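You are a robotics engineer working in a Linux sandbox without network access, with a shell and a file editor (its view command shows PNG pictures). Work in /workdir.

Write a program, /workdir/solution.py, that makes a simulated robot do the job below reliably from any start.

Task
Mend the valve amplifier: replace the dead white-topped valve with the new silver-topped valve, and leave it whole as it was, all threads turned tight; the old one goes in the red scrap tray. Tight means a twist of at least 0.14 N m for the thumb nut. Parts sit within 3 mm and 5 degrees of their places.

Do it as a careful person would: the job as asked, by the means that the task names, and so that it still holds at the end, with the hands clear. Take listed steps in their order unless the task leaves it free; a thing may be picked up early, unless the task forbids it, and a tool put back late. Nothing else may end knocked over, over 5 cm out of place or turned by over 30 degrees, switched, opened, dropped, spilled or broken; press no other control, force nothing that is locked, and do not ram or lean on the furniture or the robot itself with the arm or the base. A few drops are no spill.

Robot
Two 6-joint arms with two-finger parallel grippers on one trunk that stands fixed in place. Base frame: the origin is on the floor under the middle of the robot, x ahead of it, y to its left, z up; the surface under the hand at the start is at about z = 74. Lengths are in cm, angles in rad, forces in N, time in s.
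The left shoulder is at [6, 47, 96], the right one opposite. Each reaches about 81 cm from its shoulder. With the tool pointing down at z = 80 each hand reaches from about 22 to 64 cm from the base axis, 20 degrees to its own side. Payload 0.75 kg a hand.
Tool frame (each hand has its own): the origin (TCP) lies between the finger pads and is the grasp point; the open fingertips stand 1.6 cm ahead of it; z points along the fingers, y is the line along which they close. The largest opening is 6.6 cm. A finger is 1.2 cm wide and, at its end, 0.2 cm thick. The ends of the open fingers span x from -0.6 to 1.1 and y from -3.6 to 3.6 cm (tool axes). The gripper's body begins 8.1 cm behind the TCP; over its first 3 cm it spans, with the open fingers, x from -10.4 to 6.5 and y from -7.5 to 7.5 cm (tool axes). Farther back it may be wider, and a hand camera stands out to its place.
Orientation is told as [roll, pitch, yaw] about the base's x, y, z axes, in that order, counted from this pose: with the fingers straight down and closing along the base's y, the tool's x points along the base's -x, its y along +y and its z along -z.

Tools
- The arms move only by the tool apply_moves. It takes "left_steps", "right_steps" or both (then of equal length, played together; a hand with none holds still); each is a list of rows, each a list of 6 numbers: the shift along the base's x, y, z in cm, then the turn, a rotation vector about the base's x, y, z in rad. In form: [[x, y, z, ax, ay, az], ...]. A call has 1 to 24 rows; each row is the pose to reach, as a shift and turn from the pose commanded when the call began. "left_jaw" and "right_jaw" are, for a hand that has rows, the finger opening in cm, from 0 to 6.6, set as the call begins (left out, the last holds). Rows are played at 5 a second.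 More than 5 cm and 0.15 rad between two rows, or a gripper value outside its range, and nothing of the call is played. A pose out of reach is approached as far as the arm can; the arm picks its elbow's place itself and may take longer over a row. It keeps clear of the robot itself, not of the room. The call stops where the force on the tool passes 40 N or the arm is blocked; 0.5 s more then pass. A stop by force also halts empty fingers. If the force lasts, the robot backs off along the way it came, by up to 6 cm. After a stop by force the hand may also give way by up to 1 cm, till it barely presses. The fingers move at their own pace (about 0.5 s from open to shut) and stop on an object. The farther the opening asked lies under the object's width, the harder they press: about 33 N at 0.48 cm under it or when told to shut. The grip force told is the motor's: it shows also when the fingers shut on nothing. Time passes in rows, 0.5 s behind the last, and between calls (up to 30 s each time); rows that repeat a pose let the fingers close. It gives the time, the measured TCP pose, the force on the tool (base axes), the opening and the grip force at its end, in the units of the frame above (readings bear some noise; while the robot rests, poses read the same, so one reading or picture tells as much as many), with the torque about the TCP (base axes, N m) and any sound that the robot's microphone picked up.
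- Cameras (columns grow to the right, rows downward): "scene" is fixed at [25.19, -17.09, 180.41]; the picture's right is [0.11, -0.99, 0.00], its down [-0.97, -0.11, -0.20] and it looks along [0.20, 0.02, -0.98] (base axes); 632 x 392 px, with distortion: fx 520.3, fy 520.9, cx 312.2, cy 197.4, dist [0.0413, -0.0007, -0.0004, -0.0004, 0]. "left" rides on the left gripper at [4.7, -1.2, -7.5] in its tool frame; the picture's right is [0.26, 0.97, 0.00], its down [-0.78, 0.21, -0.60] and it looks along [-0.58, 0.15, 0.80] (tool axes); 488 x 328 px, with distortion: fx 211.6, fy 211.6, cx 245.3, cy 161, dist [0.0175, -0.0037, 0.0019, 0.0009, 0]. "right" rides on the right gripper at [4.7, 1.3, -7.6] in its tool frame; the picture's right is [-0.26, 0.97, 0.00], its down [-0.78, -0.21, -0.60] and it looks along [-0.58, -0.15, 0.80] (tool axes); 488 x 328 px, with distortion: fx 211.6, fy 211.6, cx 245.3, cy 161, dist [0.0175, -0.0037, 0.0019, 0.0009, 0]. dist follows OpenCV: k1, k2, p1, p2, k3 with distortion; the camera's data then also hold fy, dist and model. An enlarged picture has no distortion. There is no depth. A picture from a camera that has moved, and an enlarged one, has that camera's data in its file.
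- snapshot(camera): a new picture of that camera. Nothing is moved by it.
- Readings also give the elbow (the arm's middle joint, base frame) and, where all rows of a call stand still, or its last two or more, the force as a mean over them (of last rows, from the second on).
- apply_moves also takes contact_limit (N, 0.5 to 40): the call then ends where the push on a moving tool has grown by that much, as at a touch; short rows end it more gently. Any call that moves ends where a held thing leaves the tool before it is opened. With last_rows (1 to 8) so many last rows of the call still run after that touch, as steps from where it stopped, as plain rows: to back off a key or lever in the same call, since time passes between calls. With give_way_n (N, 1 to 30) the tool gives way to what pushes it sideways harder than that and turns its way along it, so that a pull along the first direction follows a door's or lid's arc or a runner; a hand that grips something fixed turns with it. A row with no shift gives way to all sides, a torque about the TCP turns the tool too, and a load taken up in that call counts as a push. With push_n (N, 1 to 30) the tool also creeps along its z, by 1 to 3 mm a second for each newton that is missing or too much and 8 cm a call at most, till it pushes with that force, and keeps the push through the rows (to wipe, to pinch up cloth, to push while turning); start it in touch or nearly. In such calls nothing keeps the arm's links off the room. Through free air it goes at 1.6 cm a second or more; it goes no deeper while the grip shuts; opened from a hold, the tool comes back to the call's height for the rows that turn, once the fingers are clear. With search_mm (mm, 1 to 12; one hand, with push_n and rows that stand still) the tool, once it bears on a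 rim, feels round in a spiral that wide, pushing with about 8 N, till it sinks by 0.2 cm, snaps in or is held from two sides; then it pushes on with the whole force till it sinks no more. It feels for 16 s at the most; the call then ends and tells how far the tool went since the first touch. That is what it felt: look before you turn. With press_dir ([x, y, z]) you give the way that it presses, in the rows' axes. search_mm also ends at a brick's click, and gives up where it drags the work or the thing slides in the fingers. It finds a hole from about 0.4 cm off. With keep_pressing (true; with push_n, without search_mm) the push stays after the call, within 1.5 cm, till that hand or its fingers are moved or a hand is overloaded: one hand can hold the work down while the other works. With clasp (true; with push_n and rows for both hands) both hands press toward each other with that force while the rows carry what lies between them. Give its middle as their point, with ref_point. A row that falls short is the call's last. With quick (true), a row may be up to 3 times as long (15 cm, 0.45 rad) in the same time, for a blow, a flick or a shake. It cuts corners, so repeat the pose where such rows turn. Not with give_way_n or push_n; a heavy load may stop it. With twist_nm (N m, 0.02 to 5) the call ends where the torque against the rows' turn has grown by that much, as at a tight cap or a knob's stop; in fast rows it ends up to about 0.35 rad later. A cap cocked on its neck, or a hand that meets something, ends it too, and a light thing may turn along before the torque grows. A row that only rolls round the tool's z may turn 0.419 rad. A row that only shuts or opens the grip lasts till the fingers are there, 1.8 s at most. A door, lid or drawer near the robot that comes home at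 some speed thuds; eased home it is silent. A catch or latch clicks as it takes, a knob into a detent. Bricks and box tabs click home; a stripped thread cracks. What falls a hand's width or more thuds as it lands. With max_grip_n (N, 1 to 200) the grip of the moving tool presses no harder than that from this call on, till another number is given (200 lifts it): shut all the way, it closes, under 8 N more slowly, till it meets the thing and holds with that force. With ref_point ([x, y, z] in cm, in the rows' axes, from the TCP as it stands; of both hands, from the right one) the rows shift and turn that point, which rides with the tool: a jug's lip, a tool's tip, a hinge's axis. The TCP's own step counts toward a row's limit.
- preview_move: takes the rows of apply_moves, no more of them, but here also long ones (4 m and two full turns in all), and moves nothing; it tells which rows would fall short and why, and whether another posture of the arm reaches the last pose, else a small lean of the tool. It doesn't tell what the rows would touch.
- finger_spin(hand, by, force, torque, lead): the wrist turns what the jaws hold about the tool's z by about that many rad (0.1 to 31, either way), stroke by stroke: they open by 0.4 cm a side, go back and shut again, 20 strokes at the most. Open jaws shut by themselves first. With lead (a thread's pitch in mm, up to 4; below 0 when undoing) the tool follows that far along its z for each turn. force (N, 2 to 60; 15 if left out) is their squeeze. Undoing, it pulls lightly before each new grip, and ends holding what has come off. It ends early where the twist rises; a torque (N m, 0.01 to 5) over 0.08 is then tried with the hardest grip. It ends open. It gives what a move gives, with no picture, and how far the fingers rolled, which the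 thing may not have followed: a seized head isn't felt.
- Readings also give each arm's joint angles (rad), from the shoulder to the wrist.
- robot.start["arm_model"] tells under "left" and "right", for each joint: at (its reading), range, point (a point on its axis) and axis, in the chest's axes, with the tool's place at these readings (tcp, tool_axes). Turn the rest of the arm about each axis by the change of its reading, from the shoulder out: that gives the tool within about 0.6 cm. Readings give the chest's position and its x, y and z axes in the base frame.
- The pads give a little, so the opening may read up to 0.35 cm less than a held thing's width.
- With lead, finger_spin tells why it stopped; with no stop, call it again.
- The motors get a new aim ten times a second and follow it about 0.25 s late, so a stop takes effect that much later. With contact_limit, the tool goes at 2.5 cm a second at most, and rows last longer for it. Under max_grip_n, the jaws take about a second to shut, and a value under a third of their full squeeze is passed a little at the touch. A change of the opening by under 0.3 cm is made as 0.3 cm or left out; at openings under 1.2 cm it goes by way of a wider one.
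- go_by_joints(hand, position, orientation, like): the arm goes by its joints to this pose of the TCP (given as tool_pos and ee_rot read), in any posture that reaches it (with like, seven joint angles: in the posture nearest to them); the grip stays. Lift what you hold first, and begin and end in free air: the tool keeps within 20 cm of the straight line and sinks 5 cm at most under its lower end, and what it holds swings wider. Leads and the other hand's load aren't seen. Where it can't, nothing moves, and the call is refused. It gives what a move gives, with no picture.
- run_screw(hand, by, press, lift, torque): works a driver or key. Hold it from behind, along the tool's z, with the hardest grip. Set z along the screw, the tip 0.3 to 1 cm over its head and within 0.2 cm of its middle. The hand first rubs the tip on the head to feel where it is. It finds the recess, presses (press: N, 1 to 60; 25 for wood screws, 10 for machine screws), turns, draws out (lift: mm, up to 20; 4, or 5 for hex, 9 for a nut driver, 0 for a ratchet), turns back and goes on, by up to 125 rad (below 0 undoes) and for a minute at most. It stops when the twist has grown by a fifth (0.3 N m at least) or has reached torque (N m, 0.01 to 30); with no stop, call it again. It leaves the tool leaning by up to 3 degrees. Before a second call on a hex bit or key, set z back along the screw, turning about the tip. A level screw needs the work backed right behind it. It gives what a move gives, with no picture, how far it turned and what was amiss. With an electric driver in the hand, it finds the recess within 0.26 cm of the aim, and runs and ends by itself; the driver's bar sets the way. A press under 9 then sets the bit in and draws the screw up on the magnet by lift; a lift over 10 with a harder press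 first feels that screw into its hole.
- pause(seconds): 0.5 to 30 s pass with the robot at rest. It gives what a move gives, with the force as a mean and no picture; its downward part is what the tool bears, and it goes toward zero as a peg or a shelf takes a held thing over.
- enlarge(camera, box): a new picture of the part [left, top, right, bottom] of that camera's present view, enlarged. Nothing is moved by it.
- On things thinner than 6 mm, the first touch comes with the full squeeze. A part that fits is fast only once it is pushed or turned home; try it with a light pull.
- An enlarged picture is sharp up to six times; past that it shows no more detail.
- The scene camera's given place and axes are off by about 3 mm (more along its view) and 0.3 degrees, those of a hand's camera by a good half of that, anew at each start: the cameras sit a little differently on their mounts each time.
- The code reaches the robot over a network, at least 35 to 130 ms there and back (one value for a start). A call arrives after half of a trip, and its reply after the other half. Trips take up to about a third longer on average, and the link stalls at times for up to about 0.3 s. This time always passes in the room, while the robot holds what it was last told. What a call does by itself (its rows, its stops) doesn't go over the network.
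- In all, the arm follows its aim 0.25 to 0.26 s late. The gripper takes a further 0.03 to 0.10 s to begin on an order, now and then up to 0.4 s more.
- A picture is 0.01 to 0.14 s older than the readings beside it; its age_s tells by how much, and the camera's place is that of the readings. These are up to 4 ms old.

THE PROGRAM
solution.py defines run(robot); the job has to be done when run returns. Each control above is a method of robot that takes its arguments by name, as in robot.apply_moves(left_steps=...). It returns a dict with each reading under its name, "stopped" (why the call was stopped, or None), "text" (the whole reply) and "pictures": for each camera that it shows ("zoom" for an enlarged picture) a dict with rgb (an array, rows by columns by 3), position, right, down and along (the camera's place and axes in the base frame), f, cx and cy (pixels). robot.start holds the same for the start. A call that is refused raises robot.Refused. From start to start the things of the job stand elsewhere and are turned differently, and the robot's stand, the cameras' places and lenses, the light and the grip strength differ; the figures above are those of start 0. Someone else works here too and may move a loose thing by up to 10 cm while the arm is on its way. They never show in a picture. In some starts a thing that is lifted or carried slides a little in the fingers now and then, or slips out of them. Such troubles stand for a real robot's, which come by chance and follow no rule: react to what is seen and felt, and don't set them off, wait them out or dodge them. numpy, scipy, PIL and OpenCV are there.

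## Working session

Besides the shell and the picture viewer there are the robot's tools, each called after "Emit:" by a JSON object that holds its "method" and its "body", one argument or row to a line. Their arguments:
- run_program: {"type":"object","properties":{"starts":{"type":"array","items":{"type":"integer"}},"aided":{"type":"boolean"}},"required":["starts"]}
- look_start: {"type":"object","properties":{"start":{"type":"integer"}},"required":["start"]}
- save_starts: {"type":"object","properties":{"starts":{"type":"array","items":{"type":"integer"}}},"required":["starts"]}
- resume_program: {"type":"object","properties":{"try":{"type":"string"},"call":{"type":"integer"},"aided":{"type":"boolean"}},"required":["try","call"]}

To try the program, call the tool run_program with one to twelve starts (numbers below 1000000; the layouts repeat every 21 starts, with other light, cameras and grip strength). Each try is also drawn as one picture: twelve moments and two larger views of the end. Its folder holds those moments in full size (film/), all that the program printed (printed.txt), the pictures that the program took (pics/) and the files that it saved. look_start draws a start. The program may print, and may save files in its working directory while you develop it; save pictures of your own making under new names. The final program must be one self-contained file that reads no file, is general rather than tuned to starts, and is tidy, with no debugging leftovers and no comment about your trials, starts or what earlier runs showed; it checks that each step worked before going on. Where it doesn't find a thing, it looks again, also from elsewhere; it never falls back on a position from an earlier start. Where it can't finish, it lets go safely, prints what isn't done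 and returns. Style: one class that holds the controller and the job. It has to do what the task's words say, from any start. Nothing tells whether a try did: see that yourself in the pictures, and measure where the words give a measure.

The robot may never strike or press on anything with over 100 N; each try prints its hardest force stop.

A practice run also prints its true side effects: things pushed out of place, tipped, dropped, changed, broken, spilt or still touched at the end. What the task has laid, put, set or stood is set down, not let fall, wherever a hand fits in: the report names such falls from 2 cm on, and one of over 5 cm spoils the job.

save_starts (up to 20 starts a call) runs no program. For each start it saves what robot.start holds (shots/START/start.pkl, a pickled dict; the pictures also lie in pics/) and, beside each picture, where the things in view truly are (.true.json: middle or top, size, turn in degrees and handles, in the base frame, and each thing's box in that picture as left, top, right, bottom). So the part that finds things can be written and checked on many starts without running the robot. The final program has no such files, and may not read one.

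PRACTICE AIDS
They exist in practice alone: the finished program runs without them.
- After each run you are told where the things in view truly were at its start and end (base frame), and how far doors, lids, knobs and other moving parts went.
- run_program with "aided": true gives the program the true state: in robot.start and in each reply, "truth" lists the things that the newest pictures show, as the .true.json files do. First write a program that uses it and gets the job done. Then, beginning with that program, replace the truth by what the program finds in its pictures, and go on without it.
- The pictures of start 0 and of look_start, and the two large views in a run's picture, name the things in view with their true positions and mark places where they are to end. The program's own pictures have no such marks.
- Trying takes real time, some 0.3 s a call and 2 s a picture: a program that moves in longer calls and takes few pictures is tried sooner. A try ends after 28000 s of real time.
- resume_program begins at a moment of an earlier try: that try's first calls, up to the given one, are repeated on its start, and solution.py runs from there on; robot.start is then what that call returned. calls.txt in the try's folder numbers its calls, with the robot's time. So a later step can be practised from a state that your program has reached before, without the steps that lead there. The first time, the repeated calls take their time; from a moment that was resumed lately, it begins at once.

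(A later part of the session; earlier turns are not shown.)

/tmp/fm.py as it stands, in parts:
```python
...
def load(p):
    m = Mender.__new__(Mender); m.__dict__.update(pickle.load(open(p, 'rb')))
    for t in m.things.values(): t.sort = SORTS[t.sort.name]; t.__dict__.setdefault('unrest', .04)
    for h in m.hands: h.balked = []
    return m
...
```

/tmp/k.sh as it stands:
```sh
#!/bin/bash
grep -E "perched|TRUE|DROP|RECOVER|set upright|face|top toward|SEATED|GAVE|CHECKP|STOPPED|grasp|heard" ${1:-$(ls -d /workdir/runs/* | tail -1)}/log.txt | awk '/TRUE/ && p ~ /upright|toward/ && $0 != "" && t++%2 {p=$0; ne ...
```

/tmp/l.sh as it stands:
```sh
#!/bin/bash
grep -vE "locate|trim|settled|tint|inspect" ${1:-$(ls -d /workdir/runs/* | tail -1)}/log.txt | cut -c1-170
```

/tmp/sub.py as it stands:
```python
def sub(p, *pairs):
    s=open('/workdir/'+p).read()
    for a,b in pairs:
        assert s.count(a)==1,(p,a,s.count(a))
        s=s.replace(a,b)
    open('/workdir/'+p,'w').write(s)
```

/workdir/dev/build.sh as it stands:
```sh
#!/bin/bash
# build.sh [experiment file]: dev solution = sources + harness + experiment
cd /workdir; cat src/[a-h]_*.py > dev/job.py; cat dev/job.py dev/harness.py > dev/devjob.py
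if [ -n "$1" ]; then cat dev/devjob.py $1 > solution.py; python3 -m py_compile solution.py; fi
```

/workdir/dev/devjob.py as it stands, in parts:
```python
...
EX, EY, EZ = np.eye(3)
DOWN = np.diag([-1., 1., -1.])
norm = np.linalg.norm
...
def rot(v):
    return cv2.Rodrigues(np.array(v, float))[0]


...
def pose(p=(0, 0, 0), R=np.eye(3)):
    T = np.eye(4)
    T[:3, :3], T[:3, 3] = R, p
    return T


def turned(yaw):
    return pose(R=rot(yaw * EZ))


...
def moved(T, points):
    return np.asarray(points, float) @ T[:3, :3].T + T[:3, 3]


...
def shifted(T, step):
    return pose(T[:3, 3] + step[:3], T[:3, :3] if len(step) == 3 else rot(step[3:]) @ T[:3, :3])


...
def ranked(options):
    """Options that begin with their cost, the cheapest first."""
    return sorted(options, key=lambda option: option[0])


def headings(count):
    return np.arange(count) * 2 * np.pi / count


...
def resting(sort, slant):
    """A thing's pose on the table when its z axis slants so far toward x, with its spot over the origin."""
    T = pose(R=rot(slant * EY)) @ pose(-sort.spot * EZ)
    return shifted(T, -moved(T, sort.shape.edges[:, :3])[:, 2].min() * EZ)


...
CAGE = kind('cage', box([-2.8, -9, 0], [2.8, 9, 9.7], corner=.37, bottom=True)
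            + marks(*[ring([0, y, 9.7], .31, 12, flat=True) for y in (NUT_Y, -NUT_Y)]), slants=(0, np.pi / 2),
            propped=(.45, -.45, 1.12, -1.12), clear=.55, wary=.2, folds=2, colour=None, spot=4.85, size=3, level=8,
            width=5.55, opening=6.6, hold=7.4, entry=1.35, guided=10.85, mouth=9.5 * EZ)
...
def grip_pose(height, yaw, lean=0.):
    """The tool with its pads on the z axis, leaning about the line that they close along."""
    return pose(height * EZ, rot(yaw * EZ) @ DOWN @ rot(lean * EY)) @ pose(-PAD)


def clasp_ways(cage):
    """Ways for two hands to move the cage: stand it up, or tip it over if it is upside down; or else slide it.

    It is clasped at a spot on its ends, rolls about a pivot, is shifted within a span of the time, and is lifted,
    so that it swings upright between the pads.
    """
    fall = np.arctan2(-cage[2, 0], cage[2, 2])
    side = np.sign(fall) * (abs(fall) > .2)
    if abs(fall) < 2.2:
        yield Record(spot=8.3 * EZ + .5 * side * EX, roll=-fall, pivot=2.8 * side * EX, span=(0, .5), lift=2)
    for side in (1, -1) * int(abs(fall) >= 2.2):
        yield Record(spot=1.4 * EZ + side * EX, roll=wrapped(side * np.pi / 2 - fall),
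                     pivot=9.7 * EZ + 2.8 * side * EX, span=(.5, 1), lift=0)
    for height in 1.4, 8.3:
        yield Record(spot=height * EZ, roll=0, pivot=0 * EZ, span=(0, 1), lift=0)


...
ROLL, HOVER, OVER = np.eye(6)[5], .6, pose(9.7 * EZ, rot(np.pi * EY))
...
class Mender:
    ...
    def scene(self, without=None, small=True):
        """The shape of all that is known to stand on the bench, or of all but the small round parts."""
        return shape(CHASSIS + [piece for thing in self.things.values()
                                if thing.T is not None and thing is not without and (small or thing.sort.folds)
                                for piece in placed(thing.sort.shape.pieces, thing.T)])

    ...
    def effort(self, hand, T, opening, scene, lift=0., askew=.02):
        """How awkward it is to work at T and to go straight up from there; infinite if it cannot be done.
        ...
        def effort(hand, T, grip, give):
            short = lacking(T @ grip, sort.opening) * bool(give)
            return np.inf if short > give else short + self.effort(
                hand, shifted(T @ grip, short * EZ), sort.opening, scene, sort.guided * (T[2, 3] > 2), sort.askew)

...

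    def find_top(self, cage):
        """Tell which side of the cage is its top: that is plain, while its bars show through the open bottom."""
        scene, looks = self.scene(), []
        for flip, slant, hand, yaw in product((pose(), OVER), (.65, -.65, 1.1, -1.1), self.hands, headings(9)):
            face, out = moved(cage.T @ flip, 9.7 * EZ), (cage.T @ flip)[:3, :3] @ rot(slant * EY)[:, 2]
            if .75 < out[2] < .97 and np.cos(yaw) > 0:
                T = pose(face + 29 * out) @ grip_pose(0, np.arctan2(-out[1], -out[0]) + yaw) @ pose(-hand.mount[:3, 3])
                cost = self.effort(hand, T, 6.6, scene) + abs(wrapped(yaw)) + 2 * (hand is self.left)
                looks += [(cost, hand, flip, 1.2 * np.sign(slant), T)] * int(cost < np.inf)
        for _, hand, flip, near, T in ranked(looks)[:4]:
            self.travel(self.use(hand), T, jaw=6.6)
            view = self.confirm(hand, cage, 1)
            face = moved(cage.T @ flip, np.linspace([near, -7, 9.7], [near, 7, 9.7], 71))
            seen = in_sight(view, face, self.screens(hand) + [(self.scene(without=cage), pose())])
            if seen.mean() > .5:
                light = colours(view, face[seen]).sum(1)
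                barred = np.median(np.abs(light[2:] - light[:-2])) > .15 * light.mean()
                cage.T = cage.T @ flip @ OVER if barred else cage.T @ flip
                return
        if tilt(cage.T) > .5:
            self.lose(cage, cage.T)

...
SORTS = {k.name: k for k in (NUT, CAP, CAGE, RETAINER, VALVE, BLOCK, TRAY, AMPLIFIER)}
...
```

```bash
cd /workdir; bash /tmp/l.sh runs/121_start256 | head -14; cat > /tmp/cc.py <<'E'
import os; os.chdir('/tmp')
exec(open('/workdir/dev/devjob.py').read())
m = Mender.__new__(Mender); m.__dict__.update(pickle.load(open('/workdir/runs/120_start256/state_4.pkl', 'rb')))
for t in m.things.values(): t.sort = SORTS[t.sort.name]
cage = m.things['cage']; cage.fitted = False
for slant in (1.22, 1.12, np.pi / 2, -1.22, 0, .45):
  T = resting(CAGE, slant); cage.T = shifted(T, ([-10.2, 1.9, 0] - moved(T, CAGE.middle)) * [1, 1, 0]); scene = m.scene()
  for fi, flip in enumerate((pose(), OVER)):
    for sl in (.65, -.65, 1.1, -1.1):
        face, out = moved(cage.T @ flip, 9.7 * EZ), (cage.T @ flip)[:3, :3] @ rot(sl * EY)[:, 2]
        if out[2] > .7:
            print(round(slant, 2), fi, sl, out, face + 29 * out, [np.array([m.effort(hand, pose(face + 29 * out) @ grip_pose(0, np.arctan2(-out[1], -out[0]) + yaw) @ pose(-hand.mount[:3, 3]), 6.6, scene) for yaw in (0, .7, -.7, 1.4, -1.4)]).round(1) for hand in m.hands])
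E
python3 /tmp/cc.py
```

```text
[375s c237] ==== 4 lift the cage off
  v501 recognise cage 0.64 [-14.38   7.7    2.45] [1. 0. 0.] n58 2.3s
  v502 recognise cage 0.64 [-2.94 10.86  5.59] [0.43 0.01 0.9 ] n69 2.3s
  v504 recognise cage 0.80 [-14.11   1.89   2.5 ] [0.9  0.01 0.43] n67 2.1s
[384s c243] RECOVER <run_path>.Trouble: the cage is not where it was
  v506 recognise cage 0.80 [-14.1    1.85   2.52] [0.9  0.01 0.43] n66 2.2s
[388s c246] RECOVER <run_path>.Trouble: the cage is not where it was
  v508 recognise cage 0.81 [-14.09   1.86   2.54] [0.9  0.01 0.43] n66 2.5s
[388s c248] RECOVER <run_path>.Trouble: the cage is not where it was
  v510 recognise cage 0.80 [-14.1    1.86   2.55] [0.9  0.01 0.43] n66 2.2s
[388s c250] RECOVER <run_path>.Trouble: the cage is not where it was
  v512 recognise cage 0.81 [-14.11   1.86   2.55] [0.9  0.01 0.43] n66 2.3s
[388s c252] RECOVER <run_path>.Trouble: the cage is not where it was
  v514 recognise cage 0.81 [-14.11   1.86   2.55] [0.9  0.01 0.43] n66 2.3s
1.22 0 -0.65 [0.54 0.   0.84] [10.    1.9  30.38] [array([inf, inf, inf, inf, inf]), array([inf, inf, inf, inf, inf])]
1.22 0 -1.1 [0.12 0.   0.99] [-2.17  1.9  34.75] [array([inf, 0.3, inf, 0.3, inf]), array([inf, inf, inf, inf, inf])]
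1.12 0 -0.65 [0.45 0.   0.89] [ 7.3  1.9 32.6] [array([inf, inf, inf, inf, inf]), array([inf, inf, inf, inf, inf])]
1.12 0 -1.1 [0.02 0.   1.  ] [-5.25  1.9  35.74] [array([inf, 0.3, inf, 0.3, inf]), array([inf, inf, inf, inf, inf])]
1.57 0 -1.1 [0.45 0.   0.89] [ 7.8   1.9  28.65] [array([inf, inf, inf, inf, inf]), array([inf, inf, inf, inf, inf])]
1.57 1 1.1 [-0.45  0.    0.89] [-28.2    1.9   28.65] [array([0.1, 0.1, inf, inf, inf]), array([0.1, inf, 0.1, inf, inf])]
-1.22 0 0.65 [-0.54  0.    0.84] [-30.4    1.9   30.38] [array([inf, inf, inf, inf, inf]), array([inf, inf, inf, inf, inf])]
-1.22 0 1.1 [-0.12  0.    0.99] [-18.23   1.9   34.75] [array([0.1, 0. , 0.2, inf, 0.2]), array([inf, 0.2, inf, 0.3, inf])]
0 0 0.65 [0.61 0.   0.8 ] [ 7.35  1.9  32.79] [array([inf, inf, inf, inf, inf]), array([inf, inf, inf, inf, inf])]
0 0 -0.65 [-0.61  0.    0.8 ] [-27.75   1.9   32.79] [array([0.1, 0.1, inf, inf, inf]), array([0.1, inf, 0.1, inf, inf])]
0.45 0 -0.65 [-0.2   0.    0.98] [-13.85   1.9   38.37] [array([inf, inf, 0.2, inf, 0.2]), array([inf, inf, inf, inf, inf])]
0.45 0 -1.1 [-0.61  0.    0.8 ] [-25.64   1.9   33.04] [array([0.1, 0.1, 0.2, 0. , inf]), array([0.1, 0.2, inf, inf, inf])]
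```

```bash
cd /workdir; cat > /tmp/ed.py <<'E'
p = '/workdir/src/f_sensing.py'; s = open(p).read()
a = s.index('    def find_top'); b = s.index('        for _, hand, flip, near, T in')
s = s[:a] + '''    def peeks(self, cage):
        """Poses from which a camera looks aslant at what may be the cage's top, each with a cost."""
        scene = self.scene()
        for flip, slant, hand, yaw in product((pose(), OVER), (.65, -.65, 1.1, -1.1), self.hands, headings(12)):
            face, out = moved(cage.T @ flip, 9.7 * EZ), (cage.T @ flip)[:3, :3] @ rot(slant * EY)[:, 2]
            R = rot(yaw * EZ) @ DOWN
            lean = np.cross(out, R @ rot(-.46 * EY)[:, 2])
            if out[2] > .75 and norm(lean) < .5:
                T = pose(face + 29 * out, rot(lean) @ R) @ pose(-hand.mount[:3, 3])
                cost = self.effort(hand, T, 6.6, scene) + 3 * norm(lean) + 2 * (hand is self.left)
                if cost < np.inf:
                    yield cost, hand, flip, 1.2 * np.sign(slant), T

    def find_top(self, cage):
        """Tell which side of the cage is its top: that is plain, while its bars show through the open bottom."""
''' + s[b:].replace('ranked(looks)', 'ranked(self.peeks(cage))')
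open(p, 'w').write(s)
exec(open('/tmp/sub.py').read())
sub('src/c_models.py', ('spot=1.4 * EZ + side * EX, roll', 'spot=3.9 * EZ - 2.1 * side * EX, roll'))
E
python3 /tmp/ed.py; bash /tmp/e.sh 120_start256 4 "(-9,0,12)"; cat > /tmp/cc.py <<'E'
import os; os.chdir('/tmp')
exec(open('/workdir/dev/devjob.py').read())
for st in ('120_start256/state_4', '057_start164/state_14'):
  m = Mender.__new__(Mender); m.__dict__.update(pickle.load(open(f'/workdir/runs/{st}.pkl', 'rb')))
  for t in m.things.values(): t.sort = SORTS[t.sort.name]
  for h in m.hands: h.balked = []
  cage = m.things['cage']; cage.fitted = False
  for x in (-10, -14, -18, -22):
    row = []
    for slant, yaw in product((1.22, np.pi / 2, -1.22, 0, .45, -.45), (0, .5)):
        T = turned(yaw) @ resting(CAGE, slant); cage.T = shifted(T, ([x, 1.9, 0] - moved(T, CAGE.middle)) * [1, 1, 0])
        row.append(len(list(m.peeks(cage))))
    print(x, row)
E
python3 /tmp/cc.py
```

```text
-10 [6, 6, 5, 5, 7, 12, 5, 3, 10, 9, 5, 4]
-14 [5, 8, 1, 2, 8, 9, 0, 1, 8, 8, 5, 7]
-18 [6, 8, 1, 3, 6, 7, 0, 1, 7, 8, 5, 3]
-22 [6, 6, 3, 3, 0, 2, 1, 2, 4, 6, 5, 6]
-10 [5, 6, 7, 4, 8, 10, 3, 3, 7, 9, 7, 6]
-14 [9, 6, 3, 5, 8, 7, 2, 2, 8, 9, 7, 6]
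-18 [9, 7, 4, 4, 4, 6, 2, 0, 7, 7, 8, 5]
-22 [10, 8, 5, 4, 1, 2, 3, 1, 5, 6, 5, 5]
```

```bash
cd /workdir; cat > /tmp/ed.py <<'E'
exec(open('/tmp/sub.py').read())
sub('src/f_sensing.py', ('''        scene = self.scene()
        for flip, slant, hand, yaw in product((pose(), OVER), (.65, -.65, 1.1, -1.1), self.hands, headings(12)):
''', '''        scene, slants = self.scene(), (.55, -.55, .8, -.8, 1.1, -1.1)
        for flip, slant, far, hand, yaw in product((pose(), OVER), slants, (29, 22), self.hands, headings(12)):
'''), ('face + 29 * out', 'face + far * out'))
E
python3 /tmp/ed.py; bash /tmp/e.sh 120_start256 4 "(-9,0,12)"; time python3 /tmp/cc.py
```

```text
-10 [14, 16, 16, 14, 34, 37, 17, 16, 32, 36, 21, 21]
-14 [15, 18, 8, 10, 26, 27, 14, 14, 33, 37, 22, 26]
-18 [18, 24, 5, 8, 12, 15, 5, 10, 34, 32, 22, 23]
-22 [21, 19, 8, 9, 3, 5, 6, 8, 21, 25, 17, 15]
-10 [19, 17, 17, 12, 31, 28, 18, 14, 30, 30, 27, 27]
-14 [22, 20, 11, 13, 23, 22, 15, 13, 32, 31, 29, 31]
-18 [27, 25, 9, 10, 11, 14, 11, 10, 29, 30, 25, 22]
-22 [29, 21, 10, 9, 3, 5, 9, 9, 23, 23, 20, 18]
real	0m23.698s
user	0m46.368s
sys	0m0.105s
```

Emit:
{"method": "resume_program", "body": {
  "try": "119_start256",
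  "call": 232,
  "aided": true
}}

```text
start 256: the program ran to its end; ended at 495 s after 95 calls; force stops 0; side effects: none; picture: runs/123_start256/film.png
truly, at the start (base frame, cm): valve cage middle [45.7, -5.0, 82.6], turned -90.0 degrees; silver-topped valve middle [54.2, -25.2, 75.5], turned 33.0 degrees; thumb nut middle [45.7, 2.8, 88.2], turned -90.0 degrees; thumb nut middle [45.7, -12.8, 88.2], turned -90.0 degrees; dead white-topped valve middle [45.7, -7.4, 81.1], turned -90.0 degrees; amp scrap top [46.0, 18.2, 74.4], turned -90.0 degrees; amplifier chassis middle [48.0, -5.0, 81.3], turned -90.0 degrees; red scrap tray middle [46.0, 18.2, 75.4], turned -90.0 degrees
truly, at the end (base frame, cm): valve retainer middle [45.7, -5.0, 85.1], turned -90.0 degrees; valve cage middle [28.5, -3.2, 78.9], turned -90.0 degrees; silver-topped valve middle [45.7, -2.6, 81.1], turned -90.0 degrees; silver-topped valve middle [45.4, -27.1, 79.1], turned -29.0 degrees; push-on cap middle [45.7, 0.6, 86.1], turned -90.0 degrees; push-on cap middle [45.7, -10.6, 86.1], turned -90.0 degrees; thumb nut middle [34.6, 10.4, 74.7], turned -70.0 degrees; thumb nut middle [34.4, -26.0, 74.7], turned 177.0 degrees; dead white-topped valve middle [45.7, -7.4, 81.1], turned -90.0 degrees; amp scrap top [46.0, 18.2, 74.4], turned -90.0 degrees; amplifier chassis middle [47.9, -5.0, 81.3], turned -90.0 degrees; red scrap tray middle [46.0, 18.2, 75.4], turned -90.0 degrees; pickup cover middle [51.5, 51.5, 74.9], turned -90.0 degrees; cream coil middle [47.5, 64.0, 74.6], turned -86.0 degrees
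```

```bash
cd /workdir; bash /tmp/k.sh
```

```text
  v506 face n50 mean 94 mod 0.027
[393s c247] top toward [0.9  0.   0.44]
[393s c247] TRUE [(array([-10.15,   2.04,   4.69]), -90.0, 70, [74.0, 82.6])]
[393s c247] set upright [-9.41  1.3   4.63] [0.9  0.   0.44]
[458s c302] TRUE [(array([-12.04,   1.19,   5.03]), -93.0, 0, [74.0, 83.8])]
  v515 face n57 mean 237 mod 0.007
[469s c308] top toward [0. 0. 1.]
[469s c308] TRUE [(array([-12.07,   1.18,   5.05]), -93.0, 0, [74.0, 83.8])]
[483s c317] grasp cage 5.55 [ 0.5 -0.1  0.1]
[493s c329] CHECKPOINT 5
[493s c330] TRUE [(array([-16.84,   1.78,   5.03]), -90.0, 0, [74.0, 83.8])]
```

```bash
cd /workdir; cp /tmp/drop.py /tmp/drop_run.py; echo "def run(robot): clasp_test(robot, '/workdir/runs/120_start256/state_4.pkl', (-12,0,5))" >> /tmp/drop_run.py; bash dev/build.sh /tmp/drop_run.py
```

```text
(no output)
```

Emit:
{"method": "resume_program", "body": {
  "try": "119_start256",
  "call": 294,
  "aided": true
}}

```text
start 256: the program ran to its end; ended at 518 s after 74 calls; force stops 0; side effects: none; picture: runs/124_start256/film.png
truly, at the start (base frame, cm): valve cage middle [45.7, -5.0, 82.6], turned -90.0 degrees; silver-topped valve middle [54.2, -25.2, 75.5], turned 33.0 degrees; thumb nut middle [45.7, 2.8, 88.2], turned -90.0 degrees; thumb nut middle [45.7, -12.8, 88.2], turned -90.0 degrees; dead white-topped valve middle [45.7, -7.4, 81.1], turned -90.0 degrees; amp scrap top [46.0, 18.2, 74.4], turned -90.0 degrees; amplifier chassis middle [48.0, -5.0, 81.3], turned -90.0 degrees; red scrap tray middle [46.0, 18.2, 75.4], turned -90.0 degrees
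truly, at the end (base frame, cm): valve retainer middle [45.7, -5.0, 85.1], turned -90.0 degrees; valve cage middle [29.1, -6.1, 76.8], turned -89.0 degrees; silver-topped valve middle [45.7, -2.6, 81.1], turned -90.0 degrees; silver-topped valve middle [45.4, -27.1, 79.1], turned -29.0 degrees; push-on cap middle [45.7, 0.6, 86.1], turned -90.0 degrees; push-on cap middle [45.7, -10.6, 86.1], turned -90.0 degrees; thumb nut middle [34.6, 10.4, 74.7], turned -70.0 degrees; thumb nut middle [34.4, -26.0, 74.7], turned 177.0 degrees; dead white-topped valve middle [45.7, -7.4, 81.1], turned -90.0 degrees; amp scrap top [46.0, 18.2, 74.4], turned -90.0 degrees; amplifier chassis middle [47.9, -5.0, 81.3], turned -90.0 degrees; red scrap tray middle [46.0, 18.2, 75.4], turned -90.0 degrees
```

```bash
cd /workdir; bash /tmp/l.sh | grep -v recognise
```

```text
  v505 spot cage 0.77 n187 [-11.89  -0.83   0.  ] by [0.14 0.05 0.  ] [-0.4  0.5 -0.2] 
  v505 face n63 mean 258 mod 0.953
[460s c245] top toward [ 0.  0. -1.]
[460s c245] TRUE []
[460s c245] set upright [-11.85  -0.8    4.85] [ 0.  0. -1.]
[460s c245] TRUE []
  v507 spot cage 0.79 n123 [-11.99  -0.76   9.77] by [-0.15  0.04  0.07] [-0.2 -0.  -0.2] 
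  v509 spot cage 0.80 n120 [-12.    -0.77   9.78] by [-0.01  0.    0.08] [ 0.1 -0.   0.2] 
  step 2 4 [(array([-11.48,  -0.7 ,   5.16]), -89.0, 180, [74.0, 83.9])]
  step 4 12 [(array([-11.48,  -0.7 ,   5.16]), -89.0, 179, [74.0, 84.0])]
  step 6 12 [(array([-12.68,  -0.9 ,   5.66]), -88.0, 165, [74.0, 85.0])]
  step 8 12 [(array([-14.18,  -0.9 ,   5.86]), -88.0, 150, [74.0, 85.3])]
  step 10 12 [(array([-15.58,  -0.9 ,   5.66]), -88.0, 136, [74.0, 84.9])]
  step 12 12 [(array([-16.08,  -1.  ,   5.36]), -88.0, 128, [74.0, 84.4])]
  step 14 12 [(array([-16.48,  -1.2 ,   4.46]), -89.0, 109, [74.0, 82.5])]
  step 16 12 [(array([-16.28,  -1.3 ,   3.16]), -91.0, 91, [74.0, 80.0])]
  step 18 12 [(array([-16.38,  -1.3 ,   3.16]), -90.0, 91, [74.0, 80.0])]
  step 20 0 [(array([-16.28,  -1.2 ,   2.96]), -89.0, 90, [74.0, 79.6])]
[518s c309] TRUE [(array([-16.28,  -1.2 ,   2.96]), -89.0, 90, [74.0, 79.6])]
[518s c309] cpu 6
```

```bash
cd /workdir && ls src && wc -l src/* && cat /tmp/e.sh && cat /tmp/g.sh && cat /tmp/d.sh && cat /tmp/k.sh && cat /tmp/l.sh
```

```text
a_geometry.py
b_shapes.py
c_models.py
d_vision.py
e_control.py
f_sensing.py
g_handling.py
h_job.py
   100 src/a_geometry.py
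   134 src/b_shapes.py
   229 src/c_models.py
   239 src/d_vision.py
   318 src/e_control.py
   234 src/f_sensing.py
   347 src/g_handling.py
   286 src/h_job.py
  1887 total
#!/bin/bash
# e.sh run step last
cp /tmp/drop.py /tmp/drop_run.py
echo "def run(robot): lost(robot, '/workdir/runs/$1/state_$2.pkl', $2, $3)" >> /tmp/drop_run.py
bash /workdir/dev/build.sh /tmp/drop_run.py
#!/bin/bash
cp /tmp/drop.py /tmp/drop_run.py
echo "def run(robot): again(robot, '/workdir/runs/$1/state_$2.pkl', $2, ${3:-None})" >> /tmp/drop_run.py
bash /workdir/dev/build.sh /tmp/drop_run.py
#!/bin/bash
# d.sh run step drop
cp /tmp/drop.py /tmp/drop_run.py
echo "def run(robot): trial(robot, '/workdir/runs/$1/state_$2.pkl', $2, $3)" >> /tmp/drop_run.py
bash /workdir/dev/build.sh /tmp/drop_run.py
#!/bin/bash
grep -E "perched|TRUE|DROP|RECOVER|set upright|face|top toward|SEATED|GAVE|CHECKP|STOPPED|grasp|heard" ${1:-$(ls -d /workdir/runs/* | tail -1)}/log.txt | awk '/TRUE/ && p ~ /upright|toward/ && $0 != "" && t++%2 {p=$0; next} {p=$0; print}' | cut -c1-130 | head -${2:-45}
#!/bin/bash
grep -vE "locate|trim|settled|tint|inspect" ${1:-$(ls -d /workdir/runs/* | tail -1)}/log.txt | cut -c1-170
```

```bash
cd /workdir && cat src/a_geometry.py src/b_shapes.py src/c_models.py
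```

```text
"""Mend the valve amplifier.

The amplifier is taken apart from the top (thumb nuts, cage, caps, retainer), the dead valve is laid in
the scrap tray, the new valve is stood up in the wooden block and plugged in, and all is put back.

The arms are soft and read their pose some degrees wrong, so edge models of the parts are fitted to the
hand cameras' pictures: the amplifier tells where a hand truly is, and a held part how it sits in the
fingers. Lengths are in cm, angles in rad, forces in N; poses are 4 x 4 matrices.
"""
from contextlib import suppress
from functools import lru_cache
from itertools import product, takewhile
from types import SimpleNamespace as Record

import cv2
import numpy as np
from scipy.spatial import ConvexHull
from scipy.spatial.transform import Rotation

# ---------------------------------------------------------------------------------------------- geometry

EX, EY, EZ = np.eye(3)
DOWN = np.diag([-1., 1., -1.])
norm = np.linalg.norm


def unit(v):
    return v / np.maximum(norm(v, axis=-1, keepdims=True), 1e-9)


def rot(v):
    return cv2.Rodrigues(np.array(v, float))[0]


def rvec(R):
    return Rotation.from_matrix(R).as_rotvec()


def wrapped(angle, period=2 * np.pi):
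    return (angle + period / 2) % period - period / 2


def pose(p=(0, 0, 0), R=np.eye(3)):
    T = np.eye(4)
    T[:3, :3], T[:3, 3] = R, p
    return T


def turned(yaw):
    return pose(R=rot(yaw * EZ))


def inv(T):
    return pose(-T[:3, :3].T @ T[:3, 3], T[:3, :3].T)


def moved(T, points):
    return np.asarray(points, float) @ T[:3, :3].T + T[:3, 3]


def gap(goal, T):
    """Shift and rotation vector, in the outer axes, that take T to goal."""
    return np.r_[goal[:3, 3] - T[:3, 3], rvec(goal[:3, :3] @ T[:3, :3].T)]


def shifted(T, step):
    return pose(T[:3, 3] + step[:3], T[:3, :3] if len(step) == 3 else rot(step[3:]) @ T[:3, :3])


def nudged(T, step, about):
    """T after a shift and a turn about a point, all in T's own axes."""
    R = rot(step[3:])
    return T @ pose(about + step[:3] - R @ about, R)


def offset(T, origin, about):
    """The step by which nudged takes origin to T."""
    D = inv(origin) @ T
    return np.r_[moved(D, about) - about, rvec(D[:3, :3])]


def tilt(T):
    return np.arccos(np.clip(T[2, 2], -1, 1))


def ranked(options):
    """Options that begin with their cost, the cheapest first."""
    return sorted(options, key=lambda option: option[0])


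def headings(count):
    return np.arange(count) * 2 * np.pi / count


def square(radius, step):
    """Level offsets that fill a square."""
    ticks = np.arange(-round(radius / step), round(radius / step) + 1) * step
    return np.array(list(product(ticks, ticks, [0])))


# ------------------------------------------------------------------------------------------------ shapes
# A piece is a pair of edge samples and the planes of a convex solid (or None). An edge sample is a row:
# point, tangent, the normals of the two faces that meet there, rounding radius, whether it shows as a
# crease, spacing, and the number of its solid. A sample without normals is the side of a round rod.

NO_EDGES = np.zeros((0, 16))


def samples(points, tangent, first, second, rounding, crease, spacing):
    E = np.full((len(points), 16), -1.)
    E[:, :3], E[:, 3:6], E[:, 6:9], E[:, 9:12] = points, tangent, first, second
    E[:, 12:15] = rounding, crease, spacing
    return E


def line(a, b, first, second, rounding=0, crease=True, step=.25):
    a, b = np.array(a, float), np.array(b, float)
    count = max(2, round(norm(b - a) / step))
    points = a + np.outer((np.arange(count) + .5) / count, b - a)
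    return samples(points, unit(b - a), first, second, rounding, crease, norm(b - a) / count)


def circle(count, axis=EZ, span=(0, 2 * np.pi)):
    angle = span[0] + (np.arange(count) + .5) * (span[1] - span[0]) / count
    across = np.roll(np.abs(axis), 1)
    return np.outer(np.cos(angle), across) + np.outer(np.sin(angle), np.roll(across, 1))


def ring(centre, radius, count, face=EZ, rounding=0, crease=True, flat=False, span=(0, 2 * np.pi)):
    out = circle(count, face, span)
    return samples(np.array(centre) + out * (radius - rounding) - face * rounding, np.cross(face, out), face,
                   face if flat else out, rounding, crease, radius * (span[1] - span[0]) / count)


def marks(*edges):
    return [(np.vstack(edges), None)]


def hull(points):
    return [(NO_EDGES, np.unique(ConvexHull(points).equations.round(6), axis=0))]


def solid(low, high):
    return [(NO_EDGES, np.c_[np.vstack([np.eye(3), -np.eye(3)]), np.r_[np.negative(high), low]])]


def box(low, high, rounding=0, corner=0, crease=False, bottom=False, upright=True, step=.25):
    (x0, y0, z0), (x1, y1, z1), r, c = low, high, rounding, max(corner, rounding)
    E = []
    for z, face in [(z1 - r, EZ)] + [(z0 + r, -EZ)] * bottom:
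        E += [line([x, y0 + c, z], [x, y1 - c, z], face, side, r, crease, step)
              for x, side in ((x0 + r, -EX), (x1 - r, EX))]
        E += [line([x0 + c, y, z], [x1 - c, y, z], face, side, r, crease, step)
              for y, side in ((y0 + r, -EY), (y1 - r, EY))]
    if upright:
        E += [line([x, y, z0 + r + .1], [x, y, z1 - r - .1], first, second, c, False, step)
              for x, first in ((x0 + c, -EX), (x1 - c, EX)) for y, second in ((y0 + c, -EY), (y1 - c, EY))]
    return [(np.vstack(E), solid(low, high)[0][1])]


def rod(foot, radius, length, axis=EZ, rounding=0, crease=True, top=0, bottom=0, step=.25):
    """A round rod; top and bottom are the numbers of samples round its ends."""
    foot, E = np.array(foot, float), [NO_EDGES]
    if top:
        E.append(ring(foot + axis * length, radius, top, axis, rounding, crease))
    if bottom:
        E.append(ring(foot, radius, bottom, -axis, 0, False))
    if step:
        E += [line(foot + axis * .05, foot + axis * (length - rounding - .05), 0, 0, side * radius, False, step)
              for side in (1, -1)]
    normals = np.vstack([circle(12, axis), axis, -axis])
    return [(np.vstack(E), np.c_[normals, -normals @ foot - np.r_[np.full(12, radius), length, 0]])]


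def ball(centre, radius, count):
    height, angle = np.linspace(-.95, .95, count)[:, None], np.arange(count) * 2.39996
    tangents = np.c_[np.sqrt(1 - height ** 2) * np.c_[np.cos(angle), np.sin(angle)], height]
    return marks(samples(np.tile(centre, (count, 1)), tangents, 0, 0, radius, False, 8 * radius / count))


def placed(pieces, T):
    out = []
    for E, planes in pieces:
        E = E.copy()
        E[:, :12] = (E[:, :12].reshape(-1, 3) @ T[:3, :3].T).reshape(-1, 12)
        E[:, :3] += T[:3, 3]
        out.append((E, None if planes is None else planes @ inv(T)))
    return out


def shape(pieces):
    edges, solids = [NO_EDGES], []
    for E, planes in pieces:
        edges.append(E.copy())
        edges[-1][:, 15] = -1 if planes is None else len(solids)
        solids += [] if planes is None else [planes]
    return Record(pieces=pieces, edges=np.vstack(edges), planes=np.vstack(solids + [np.zeros((0, 4))]),
                  starts=np.cumsum([0] + [len(planes) for planes in solids[:-1]]))


def distance(body, points):
    """How far each point at least is from the solids of a shape; below 0 inside."""
    return np.maximum.reduceat(points @ body.planes[:, :3].T + body.planes[:, 3], body.starts, axis=1).min(1)


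def pierce(body, points, rays, grow=0):
    """How far along each ray, from 0 to 1, it leaves each solid of a shape; 0 where it misses the solid."""
    if not len(body.planes):
        return np.zeros((len(points), 1))
    height, slope = points @ body.planes[:, :3].T + body.planes[:, 3] - grow, rays @ body.planes[:, :3].T
    cut = -height / np.where(np.abs(slope) < 1e-9, 1e-9, slope)
    enter = np.maximum.reduceat(np.where(slope <= -1e-9, cut, 0), body.starts, axis=1)
    leave = np.minimum.reduceat(np.where(slope > -1e-9, cut, 1), body.starts, axis=1).clip(0, 1)
    return np.where(np.maximum(enter, 0) < leave, leave, 0)


def hidden(body, points, eye, grow, owner=-1):
    """Which points the solids of a shape hide from an eye; a point's own solid does not count."""
    hit = pierce(body, points, eye - points, grow) > 0
    return (hit & (np.reshape(owner, (-1, 1)) != np.arange(hit.shape[1]))).any(1)


def on_top(body, points):
    """The points, each at the height of the highest solid of a shape there, or on the table."""
    return np.c_[points[:, :2], 20 * pierce(body, points * [1, 1, 0], 20 * EZ).max(1)]


def skin(low, high, step=2):
    """Points on the faces of a box."""
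    ticks = [np.linspace(a, b, int(np.ceil((b - a) / step)) + 1) for a, b in zip(low, high)]
    points = np.array(list(product(*ticks)))
    return points[(np.isclose(points, low) | np.isclose(points, high)).any(1)]


# ------------------------------------------------------------------------------------------------ models
# The bench frame lies on the table under the middle of the cage, with y along the cage and the knobs
# toward -x. A part's own frame lies in the middle of the face that it is seated on.

NUT_Y, CAP_Y, VALVE_Y = 7.8, 5.6, 2.4
DECK_Z, SOCKET_Z, RETAINER_Z, CAP_Z, NUT_Z, BLOCK_Z = 3.8, 4.2, 11.02, 11.32, 13.5, 2.26
PINS = circle(8, span=(-np.pi / 8, 15 * np.pi / 8)) * .87


def chassis():
    pieces = (box([-4.02, -13, 0], [9.52, 13, DECK_Z], .32)
              + marks(line([-4.03, -12.5, 3.685], [-4.03, 12.5, 3.685], -EX, -EX))
              + box([5.24, 3.4, DECK_Z], [7.76, 11, 9.49]) + solid([4.2, 4.3, DECK_Z], [9.1, 10.2, 9])
              + box([5.24, -11.19, DECK_Z], [7.76, -5.22, 8.3]) + solid([4.2, -10.8, DECK_Z], [9.1, -5.9, 7.8])
              + rod([6.81, -.79, DECK_Z], 1.26, 4.76, rounding=.05, top=24))
    for y in (1.8, 6.2):
        pieces += rod([-4.02, y, 2.54], .84, 1.13, -EX, .08, False, top=20)
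    for side in (1, -1):
        pieces += marks(line([-4.03, side * 12.82, .7], [-4.03, side * 12.82, 3.1], -EX, -EX))
        for y, radius, shoulder, pin, tip in ((CAP_Y, .45, RETAINER_Z, .23, 12.5), (NUT_Y, .4, 13.3, .25, 14.65)):
            pieces += rod([0, side * y, DECK_Z], radius, shoulder - DECK_Z, top=14, step=.5)
            pieces += rod([0, side * y, shoulder], pin, tip - shoulder - .15, step=.2)
            pieces += marks(ring([0, side * y, tip], .14, 10, flat=True))
        socket = np.array([0, side * VALVE_Y, SOCKET_Z])
        pieces += rod(socket - .4 * EZ, 1.67, .4, rounding=.05, top=32, step=0)
        pieces += marks(ring(socket, .4, 16, flat=True), *[ring(socket + pin, .15, 6, flat=True) for pin in PINS])
    return pieces


def retainer():
    (edges, planes), = box([-1.8, -6.6, 0], [1.8, 6.6, .3], corner=1, bottom=True, upright=False, step=.2)
    corners = [ring([x, y, z], 1, 6, face, crease=False, span=(k * np.pi / 2, (k + 1) * np.pi / 2))
               for k, (x, y) in enumerate([(.8, 5.6), (-.8, 5.6), (-.8, -5.6), (.8, -5.6)])
               for z, face in ((.3, EZ), (0, -EZ))]
    holes = [ring([0, side * y, .3], radius, count, flat=True)
             for y, radius, count in ((VALVE_Y, 1.03, 24), (CAP_Y, .3, 12)) for side in (1, -1)]
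    return [(np.vstack([edges] + corners + holes), planes)]


def valve():
    return (rod([0, 0, 0], 1.48, 2, rounding=.03, top=32, bottom=32, step=.2) + rod([0, 0, 2], 1.41, 3.7, step=.3)
            + ball([0, 0, 5.77], 1.41, 48) + rod([0, 0, 5.7], .8, 1.1, step=0)
            + rod([0, 0, 0], .39, 1.4, -EZ, .15, False, top=12))


def tray():
    rim = marks(line([4.5, -5.7, 2.8], [4.5, 5.7, 2.8], EZ, EZ), line([-3.7, 6.5, 2.8], [3.7, 6.5, 2.8], EZ, EZ))
    half = rim + solid([4.2, -6.4, 0], [4.4, 6.4, 2.7]) + solid([-4.4, 6.2, 0], [4.4, 6.4, 2.7])
    return half + placed(half, turned(np.pi)) + solid([-4.2, -6.2, 0], [4.2, 6.2, .38])


def nut():
    hub = marks(*[ring([0, 0, z], radius, count, -EZ) for z, radius, count in ((0, .68, 20), (.42, 1.07, 32))],
                ring([0, 0, 0], .27, 16, -EZ, flat=True), ring([0, 0, 1.46], .27, 16, flat=True))
    return rod([0, 0, .42], 1.07, 1.04, rounding=.05, top=32, step=.15) + rod([0, 0, 0], .68, .42, step=.15) + hub


def cap():
    return (rod([0, 0, 0], .75, 1.53, crease=False, top=24, bottom=24, step=.12)
            + marks(ring([0, 0, 1.68], .6, 20), ring([0, 0, 0], .28, 16, -EZ, flat=True)))


def resting(sort, slant):
    """A thing's pose on the table when its z axis slants so far toward x, with its spot over the origin."""
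    T = pose(R=rot(slant * EY)) @ pose(-sort.spot * EZ)
    return shifted(T, -moved(T, sort.shape.edges[:, :3])[:, 2].min() * EZ)


def kind(name, pieces, **traits):
    """A sort of thing. Its traits:
    clear: the share of its outline that shows even in a poor picture; wary: how much more ends a search for it;
    folds: its symmetry about z, 0 if round;
    slants, propped: the angles of its z axis in which it rests by itself, the usual one first, and against a thing;
    colour: its chroma, or None if it is just dark; spot, size: where on its axis, and how widely, that shows;
    level: how high over the table that is when it rests;
    width, opening: how wide it is in the fingers, and how far they open for it;
    hold, waist: how high the fingers take it from above and from the side;
    entry, started, guided: how high over its seat it meets its guide, is surely on it, and is clear of it;
    mouth: its point that meets the guide; askew: how far the tool may lean from its grip.
    """
    body, entry = shape(pieces), traits.get('entry', 0)
    points = np.c_[body.edges[::3, :3], np.abs(body.edges[::3, 12])]
    middle = (points[:, :3].min(0) + points[:, :3].max(0)) / 2
    usual = dict(clear=.48, wary=0, folds=0, slants=(0,), propped=(), spot=0, started=entry - .28, guided=entry,
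                 mouth=np.zeros(3), askew=.02)
    sort = Record(**usual | traits, name=name, shape=body, points=points, middle=middle,
                  span=(norm(points[:, :3] - middle, axis=1) + points[:, 3]).max())
    sort.rests = [resting(sort, slant) if slant else pose() for slant in sort.slants + sort.propped]
    return sort


CHASSIS = chassis()
NUT = kind('thumb nut', nut(), slants=(0, .75, np.pi / 2, np.pi), clear=.38, colour=(.22, -1), spot=.95, size=1,
           level=1.3, width=2.1, opening=3.3, hold=1.5, waist=.95, entry=1.15, askew=.22)
CAP = kind('cap', cap(), slants=(0, np.pi / 2, np.pi), clear=.38, colour=(-.5, .55), spot=.8, size=.75, level=1.2,
           width=1.3, opening=2.8, hold=1.5, waist=.8, entry=1.18)
CAGE = kind('cage', box([-2.8, -9, 0], [2.8, 9, 9.7], corner=.37, bottom=True)
            + marks(*[ring([0, y, 9.7], .31, 12, flat=True) for y in (NUT_Y, -NUT_Y)]), slants=(0, np.pi / 2),
            propped=(.45, -.45, 1.12, -1.12), clear=.55, wary=.2, folds=2, colour=None, spot=4.85, size=3, level=8,
            width=5.55, opening=6.6, hold=7.4, entry=1.35, guided=10.85, mouth=9.5 * EZ)
RETAINER = kind('retainer', retainer(), folds=2, colour=(.8, -.15), size=2, level=.3, width=3.5, opening=4.8, hold=1,
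                entry=1.48)
VALVE = kind('valve', valve(), slants=(np.pi / 2,), clear=.35, colour=(.25, -.04), spot=1, size=1.3, level=1.7,
             width=2.8, opening=4.3, hold=4.5, waist=3.3, entry=1.4, started=.92, mouth=-1.4 * EZ)
BLOCK = kind('wooden block', box([-2.38, -2.38, .63], [2.38, 2.38, BLOCK_Z], corner=.22, crease=True)
             + box([-2.39, -3.79, 0], [2.39, 3.79, .63], .05, bottom=True, upright=False)
             + marks(ring([0, 0, BLOCK_Z], 1.1, 32, flat=True)), folds=2, colour=(.38, -.5), size=2.4, level=2)
TRAY = kind('scrap tray', tray(), folds=2, colour=(1.1, 0), size=4, level=2)
AMPLIFIER = kind('amplifier', CHASSIS + placed(CAGE.shape.pieces, pose(DECK_Z * EZ)), folds=1, colour=None, size=3,
                 level=12)

# -------------------------------------------------------------------------------------------------- arms
# Poses of an arm are counted from its shoulder; side is 1 for the right arm and -1 for the left one.

SHOULDER, UPPER_ARM, FOREARM, WRIST = np.array([6., -47, 0]), np.array([5.955, 0, 30]), 30., 19.98
LOWEST = np.array([-2.9, -1.7, .6, -2.95, .3, -2.95])
HIGHEST = np.array([2.9, 1.15, 2.6, 2.95, 2.12, 2.95])
PAD, TIPS = .6 * EZ, pose(-.12 * EX)
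HAND_BOXES = (([-3, -7.5, -11.3], [3, 7.5, -8.1]), ([-3, -3, -23], [3, 3, -12]),
              ([-11.3, -2.4, -15.5], [-5.5, 2.4, -10]), ([4.3, -2.6, -9.6], [6.5, 2.6, -7.4]))
HAND_BODY = np.vstack([skin(*corners) for corners in HAND_BOXES])


def forward(q, side):
    """The tool's pose, and a point and the direction of each joint's axis."""
    T, points, axes = pose(), [], []
    links = (0 * EZ, 0 * EZ, UPPER_ARM, FOREARM * EZ, 0 * EZ, 0 * EZ)
    for link, axis, angle in zip(links, (side * EZ, EY, EY, side * EZ, EY, side * EZ), q):
        T = T @ pose(link, rot(axis * angle))
        points.append(T[:3, 3])
        axes.append(T[:3, :3] @ axis)
    return T @ pose(WRIST * EZ), np.array(points), np.array(axes)


def jacobian(q, side, point):
    """How a point of the tool shifts and turns with each joint."""
    T, points, axes = forward(q, side)
    return np.c_[np.cross(axes, moved(T, point) - points), axes].T


def inverse(T, side, straightest):
    """Joint angles for a pose. Where the elbow would be too straight, the tool leans about its pads."""
    pad, R, hand, upper = moved(T, PAD), T[:3, :3], WRIST + PAD[2], norm(UPPER_ARM)
    kink = np.arctan2(UPPER_ARM[0], UPPER_ARM[2])
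    reach = upper ** 2 + FOREARM ** 2 + 2 * upper * FOREARM * np.cos(straightest - kink)
    allowed = np.arccos(np.clip((pad @ pad + hand ** 2 - reach) / (2 * hand * norm(pad)), -1, 1))
    R = rot(unit(np.cross(R[:, 2], pad)) * max(0, np.arccos(R[:, 2] @ unit(pad)) - allowed)) @ R
    wrist = pad - hand * R[:, 2]
    heading = np.arctan2(wrist[1], wrist[0])
    elbow = kink + np.arccos(np.clip((wrist @ wrist - upper ** 2 - FOREARM ** 2) / (2 * upper * FOREARM), -1, 1))
    arm = UPPER_ARM + FOREARM * rot(elbow * EY)[:, 2]
    pitch = np.arctan2(norm(wrist[:2]), wrist[2]) - np.arctan2(arm[0], arm[2])
    M = (rot(heading * EZ) @ rot((pitch + elbow) * EY)).T @ R
    return np.array([side * heading, pitch, elbow, side * np.arctan2(M[1, 2], M[0, 2]),
                     np.arccos(np.clip(M[2, 2], -1, 1)), side * np.arctan2(M[2, 1], -M[2, 0])])


def within_range(q, slack=0.):
    return bool(np.all((np.array(q) > LOWEST - slack) & (np.array(q) < HIGHEST + slack)))


def burden(q, side):
    """How hard the hand's weight turns each joint, about 1 at most."""
    return -jacobian(q, side, -8 * EZ)[2] / [1, 50, 30, 12, 12, np.inf]


def lag(q, side, way):
    """How far past q a joint has to be aimed, for weight and friction, if it arrives going a given way."""
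    load = burden(q, side)
    friction = np.array([.0025, .004, .003, .0025, .004, .003]) + np.abs(load) * [0, .0125, .003, .001, .001, 0]
    return way * friction - load * [0, .02, .009, .002, .002, 0]


def finger_edges(width):
    ends = (([-.05, -.007, 1.672], [.7, -.007, 1.66]), ([-.207, .007, 1.527], [-1.462, .355, -2]),
            ([.829, .329, 1.55], [1.316, 1.308, -.8]))
    return shape(marks(*[line(*(np.array(pair) + width / 2 * EY) * [1, side, 1], EX - EZ, EX - EZ, step=.1)
                         for pair in ends for side in (1, -1)]))


def finger_solids(width):
    tip = [*product((-.24, .93), (-.08, .35), [1.76]), *product((-2.8, 2.4), (.42, 3.4), [-5.5])]
    root = [(x, y, z) for x, z in ((2.1, -3.3), (2.95, -4.3), (3.2, -6.8), (-2.8, -6.8), (-2.8, -5.5))
            for y in (.17, 3.4)]
    return [hull((np.array(corners) + width / 2 * EY) * [1, side, 1])[0] for corners in (tip, root) for side in (1, -1)]


@lru_cache(maxsize=16)
def hand_points(width):
    """Points on the hand, each with the room that it needs."""
    tip = np.array(list(product((-.16, .35, .85), (0, .27), [1.68], [0])))
    root = np.array(list(product((-2.7, 0, 2.9), (.4, 3.3), [-5.5], [.7])))
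    finger = np.linspace(tip, root, 10).reshape(-1, 4) + [0, width / 2, 0, 0]
    return np.vstack([finger, finger * [1, -1, 1, 1], np.c_[HAND_BODY, np.full(len(HAND_BODY), 1.2)]])


def lacking(T, width):
    """How far the tool has to be raised from T for its fingers to be above the table."""
    return max(0, -moved(T, hand_points(width)[:, :3])[:, 2].min())


def grip_pose(height, yaw, lean=0.):
    """The tool with its pads on the z axis, leaning about the line that they close along."""
    return pose(height * EZ, rot(yaw * EZ) @ DOWN @ rot(lean * EY)) @ pose(-PAD)


def clasp_ways(cage):
    """Ways for two hands to move the cage: stand it up, or tip it over if it is upside down; or else slide it.

    It is clasped at a spot on its ends, rolls about a pivot, is shifted within a span of the time, and is lifted,
    so that it swings upright between the pads.
    """
    fall = np.arctan2(-cage[2, 0], cage[2, 2])
    side = np.sign(fall) * (abs(fall) > .2)
    if abs(fall) < 2.2:
        yield Record(spot=8.3 * EZ + .5 * side * EX, roll=-fall, pivot=2.8 * side * EX, span=(0, .5), lift=2)
    for side in (1, -1) * int(abs(fall) >= 2.2):
        yield Record(spot=3.9 * EZ - 2.1 * side * EX, roll=wrapped(side * np.pi / 2 - fall),
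                     pivot=9.7 * EZ + 2.8 * side * EX, span=(.5, 1), lift=0)
    for height in 1.4, 8.3:
        yield Record(spot=height * EZ, roll=0, pivot=0 * EZ, span=(0, 1), lift=0)


def clasp_pose(side, R, cage, spot, apart=0.):
    """The open tool, leaning outward, with its lower fingertip at a spot on an end of the cage."""
    tip = np.array([.35, -3.3 * np.sign(R[2, 1]), 1.68])
    return pose(moved(cage, spot - side * (9 + apart) * EY), R) @ pose(-tip)
```

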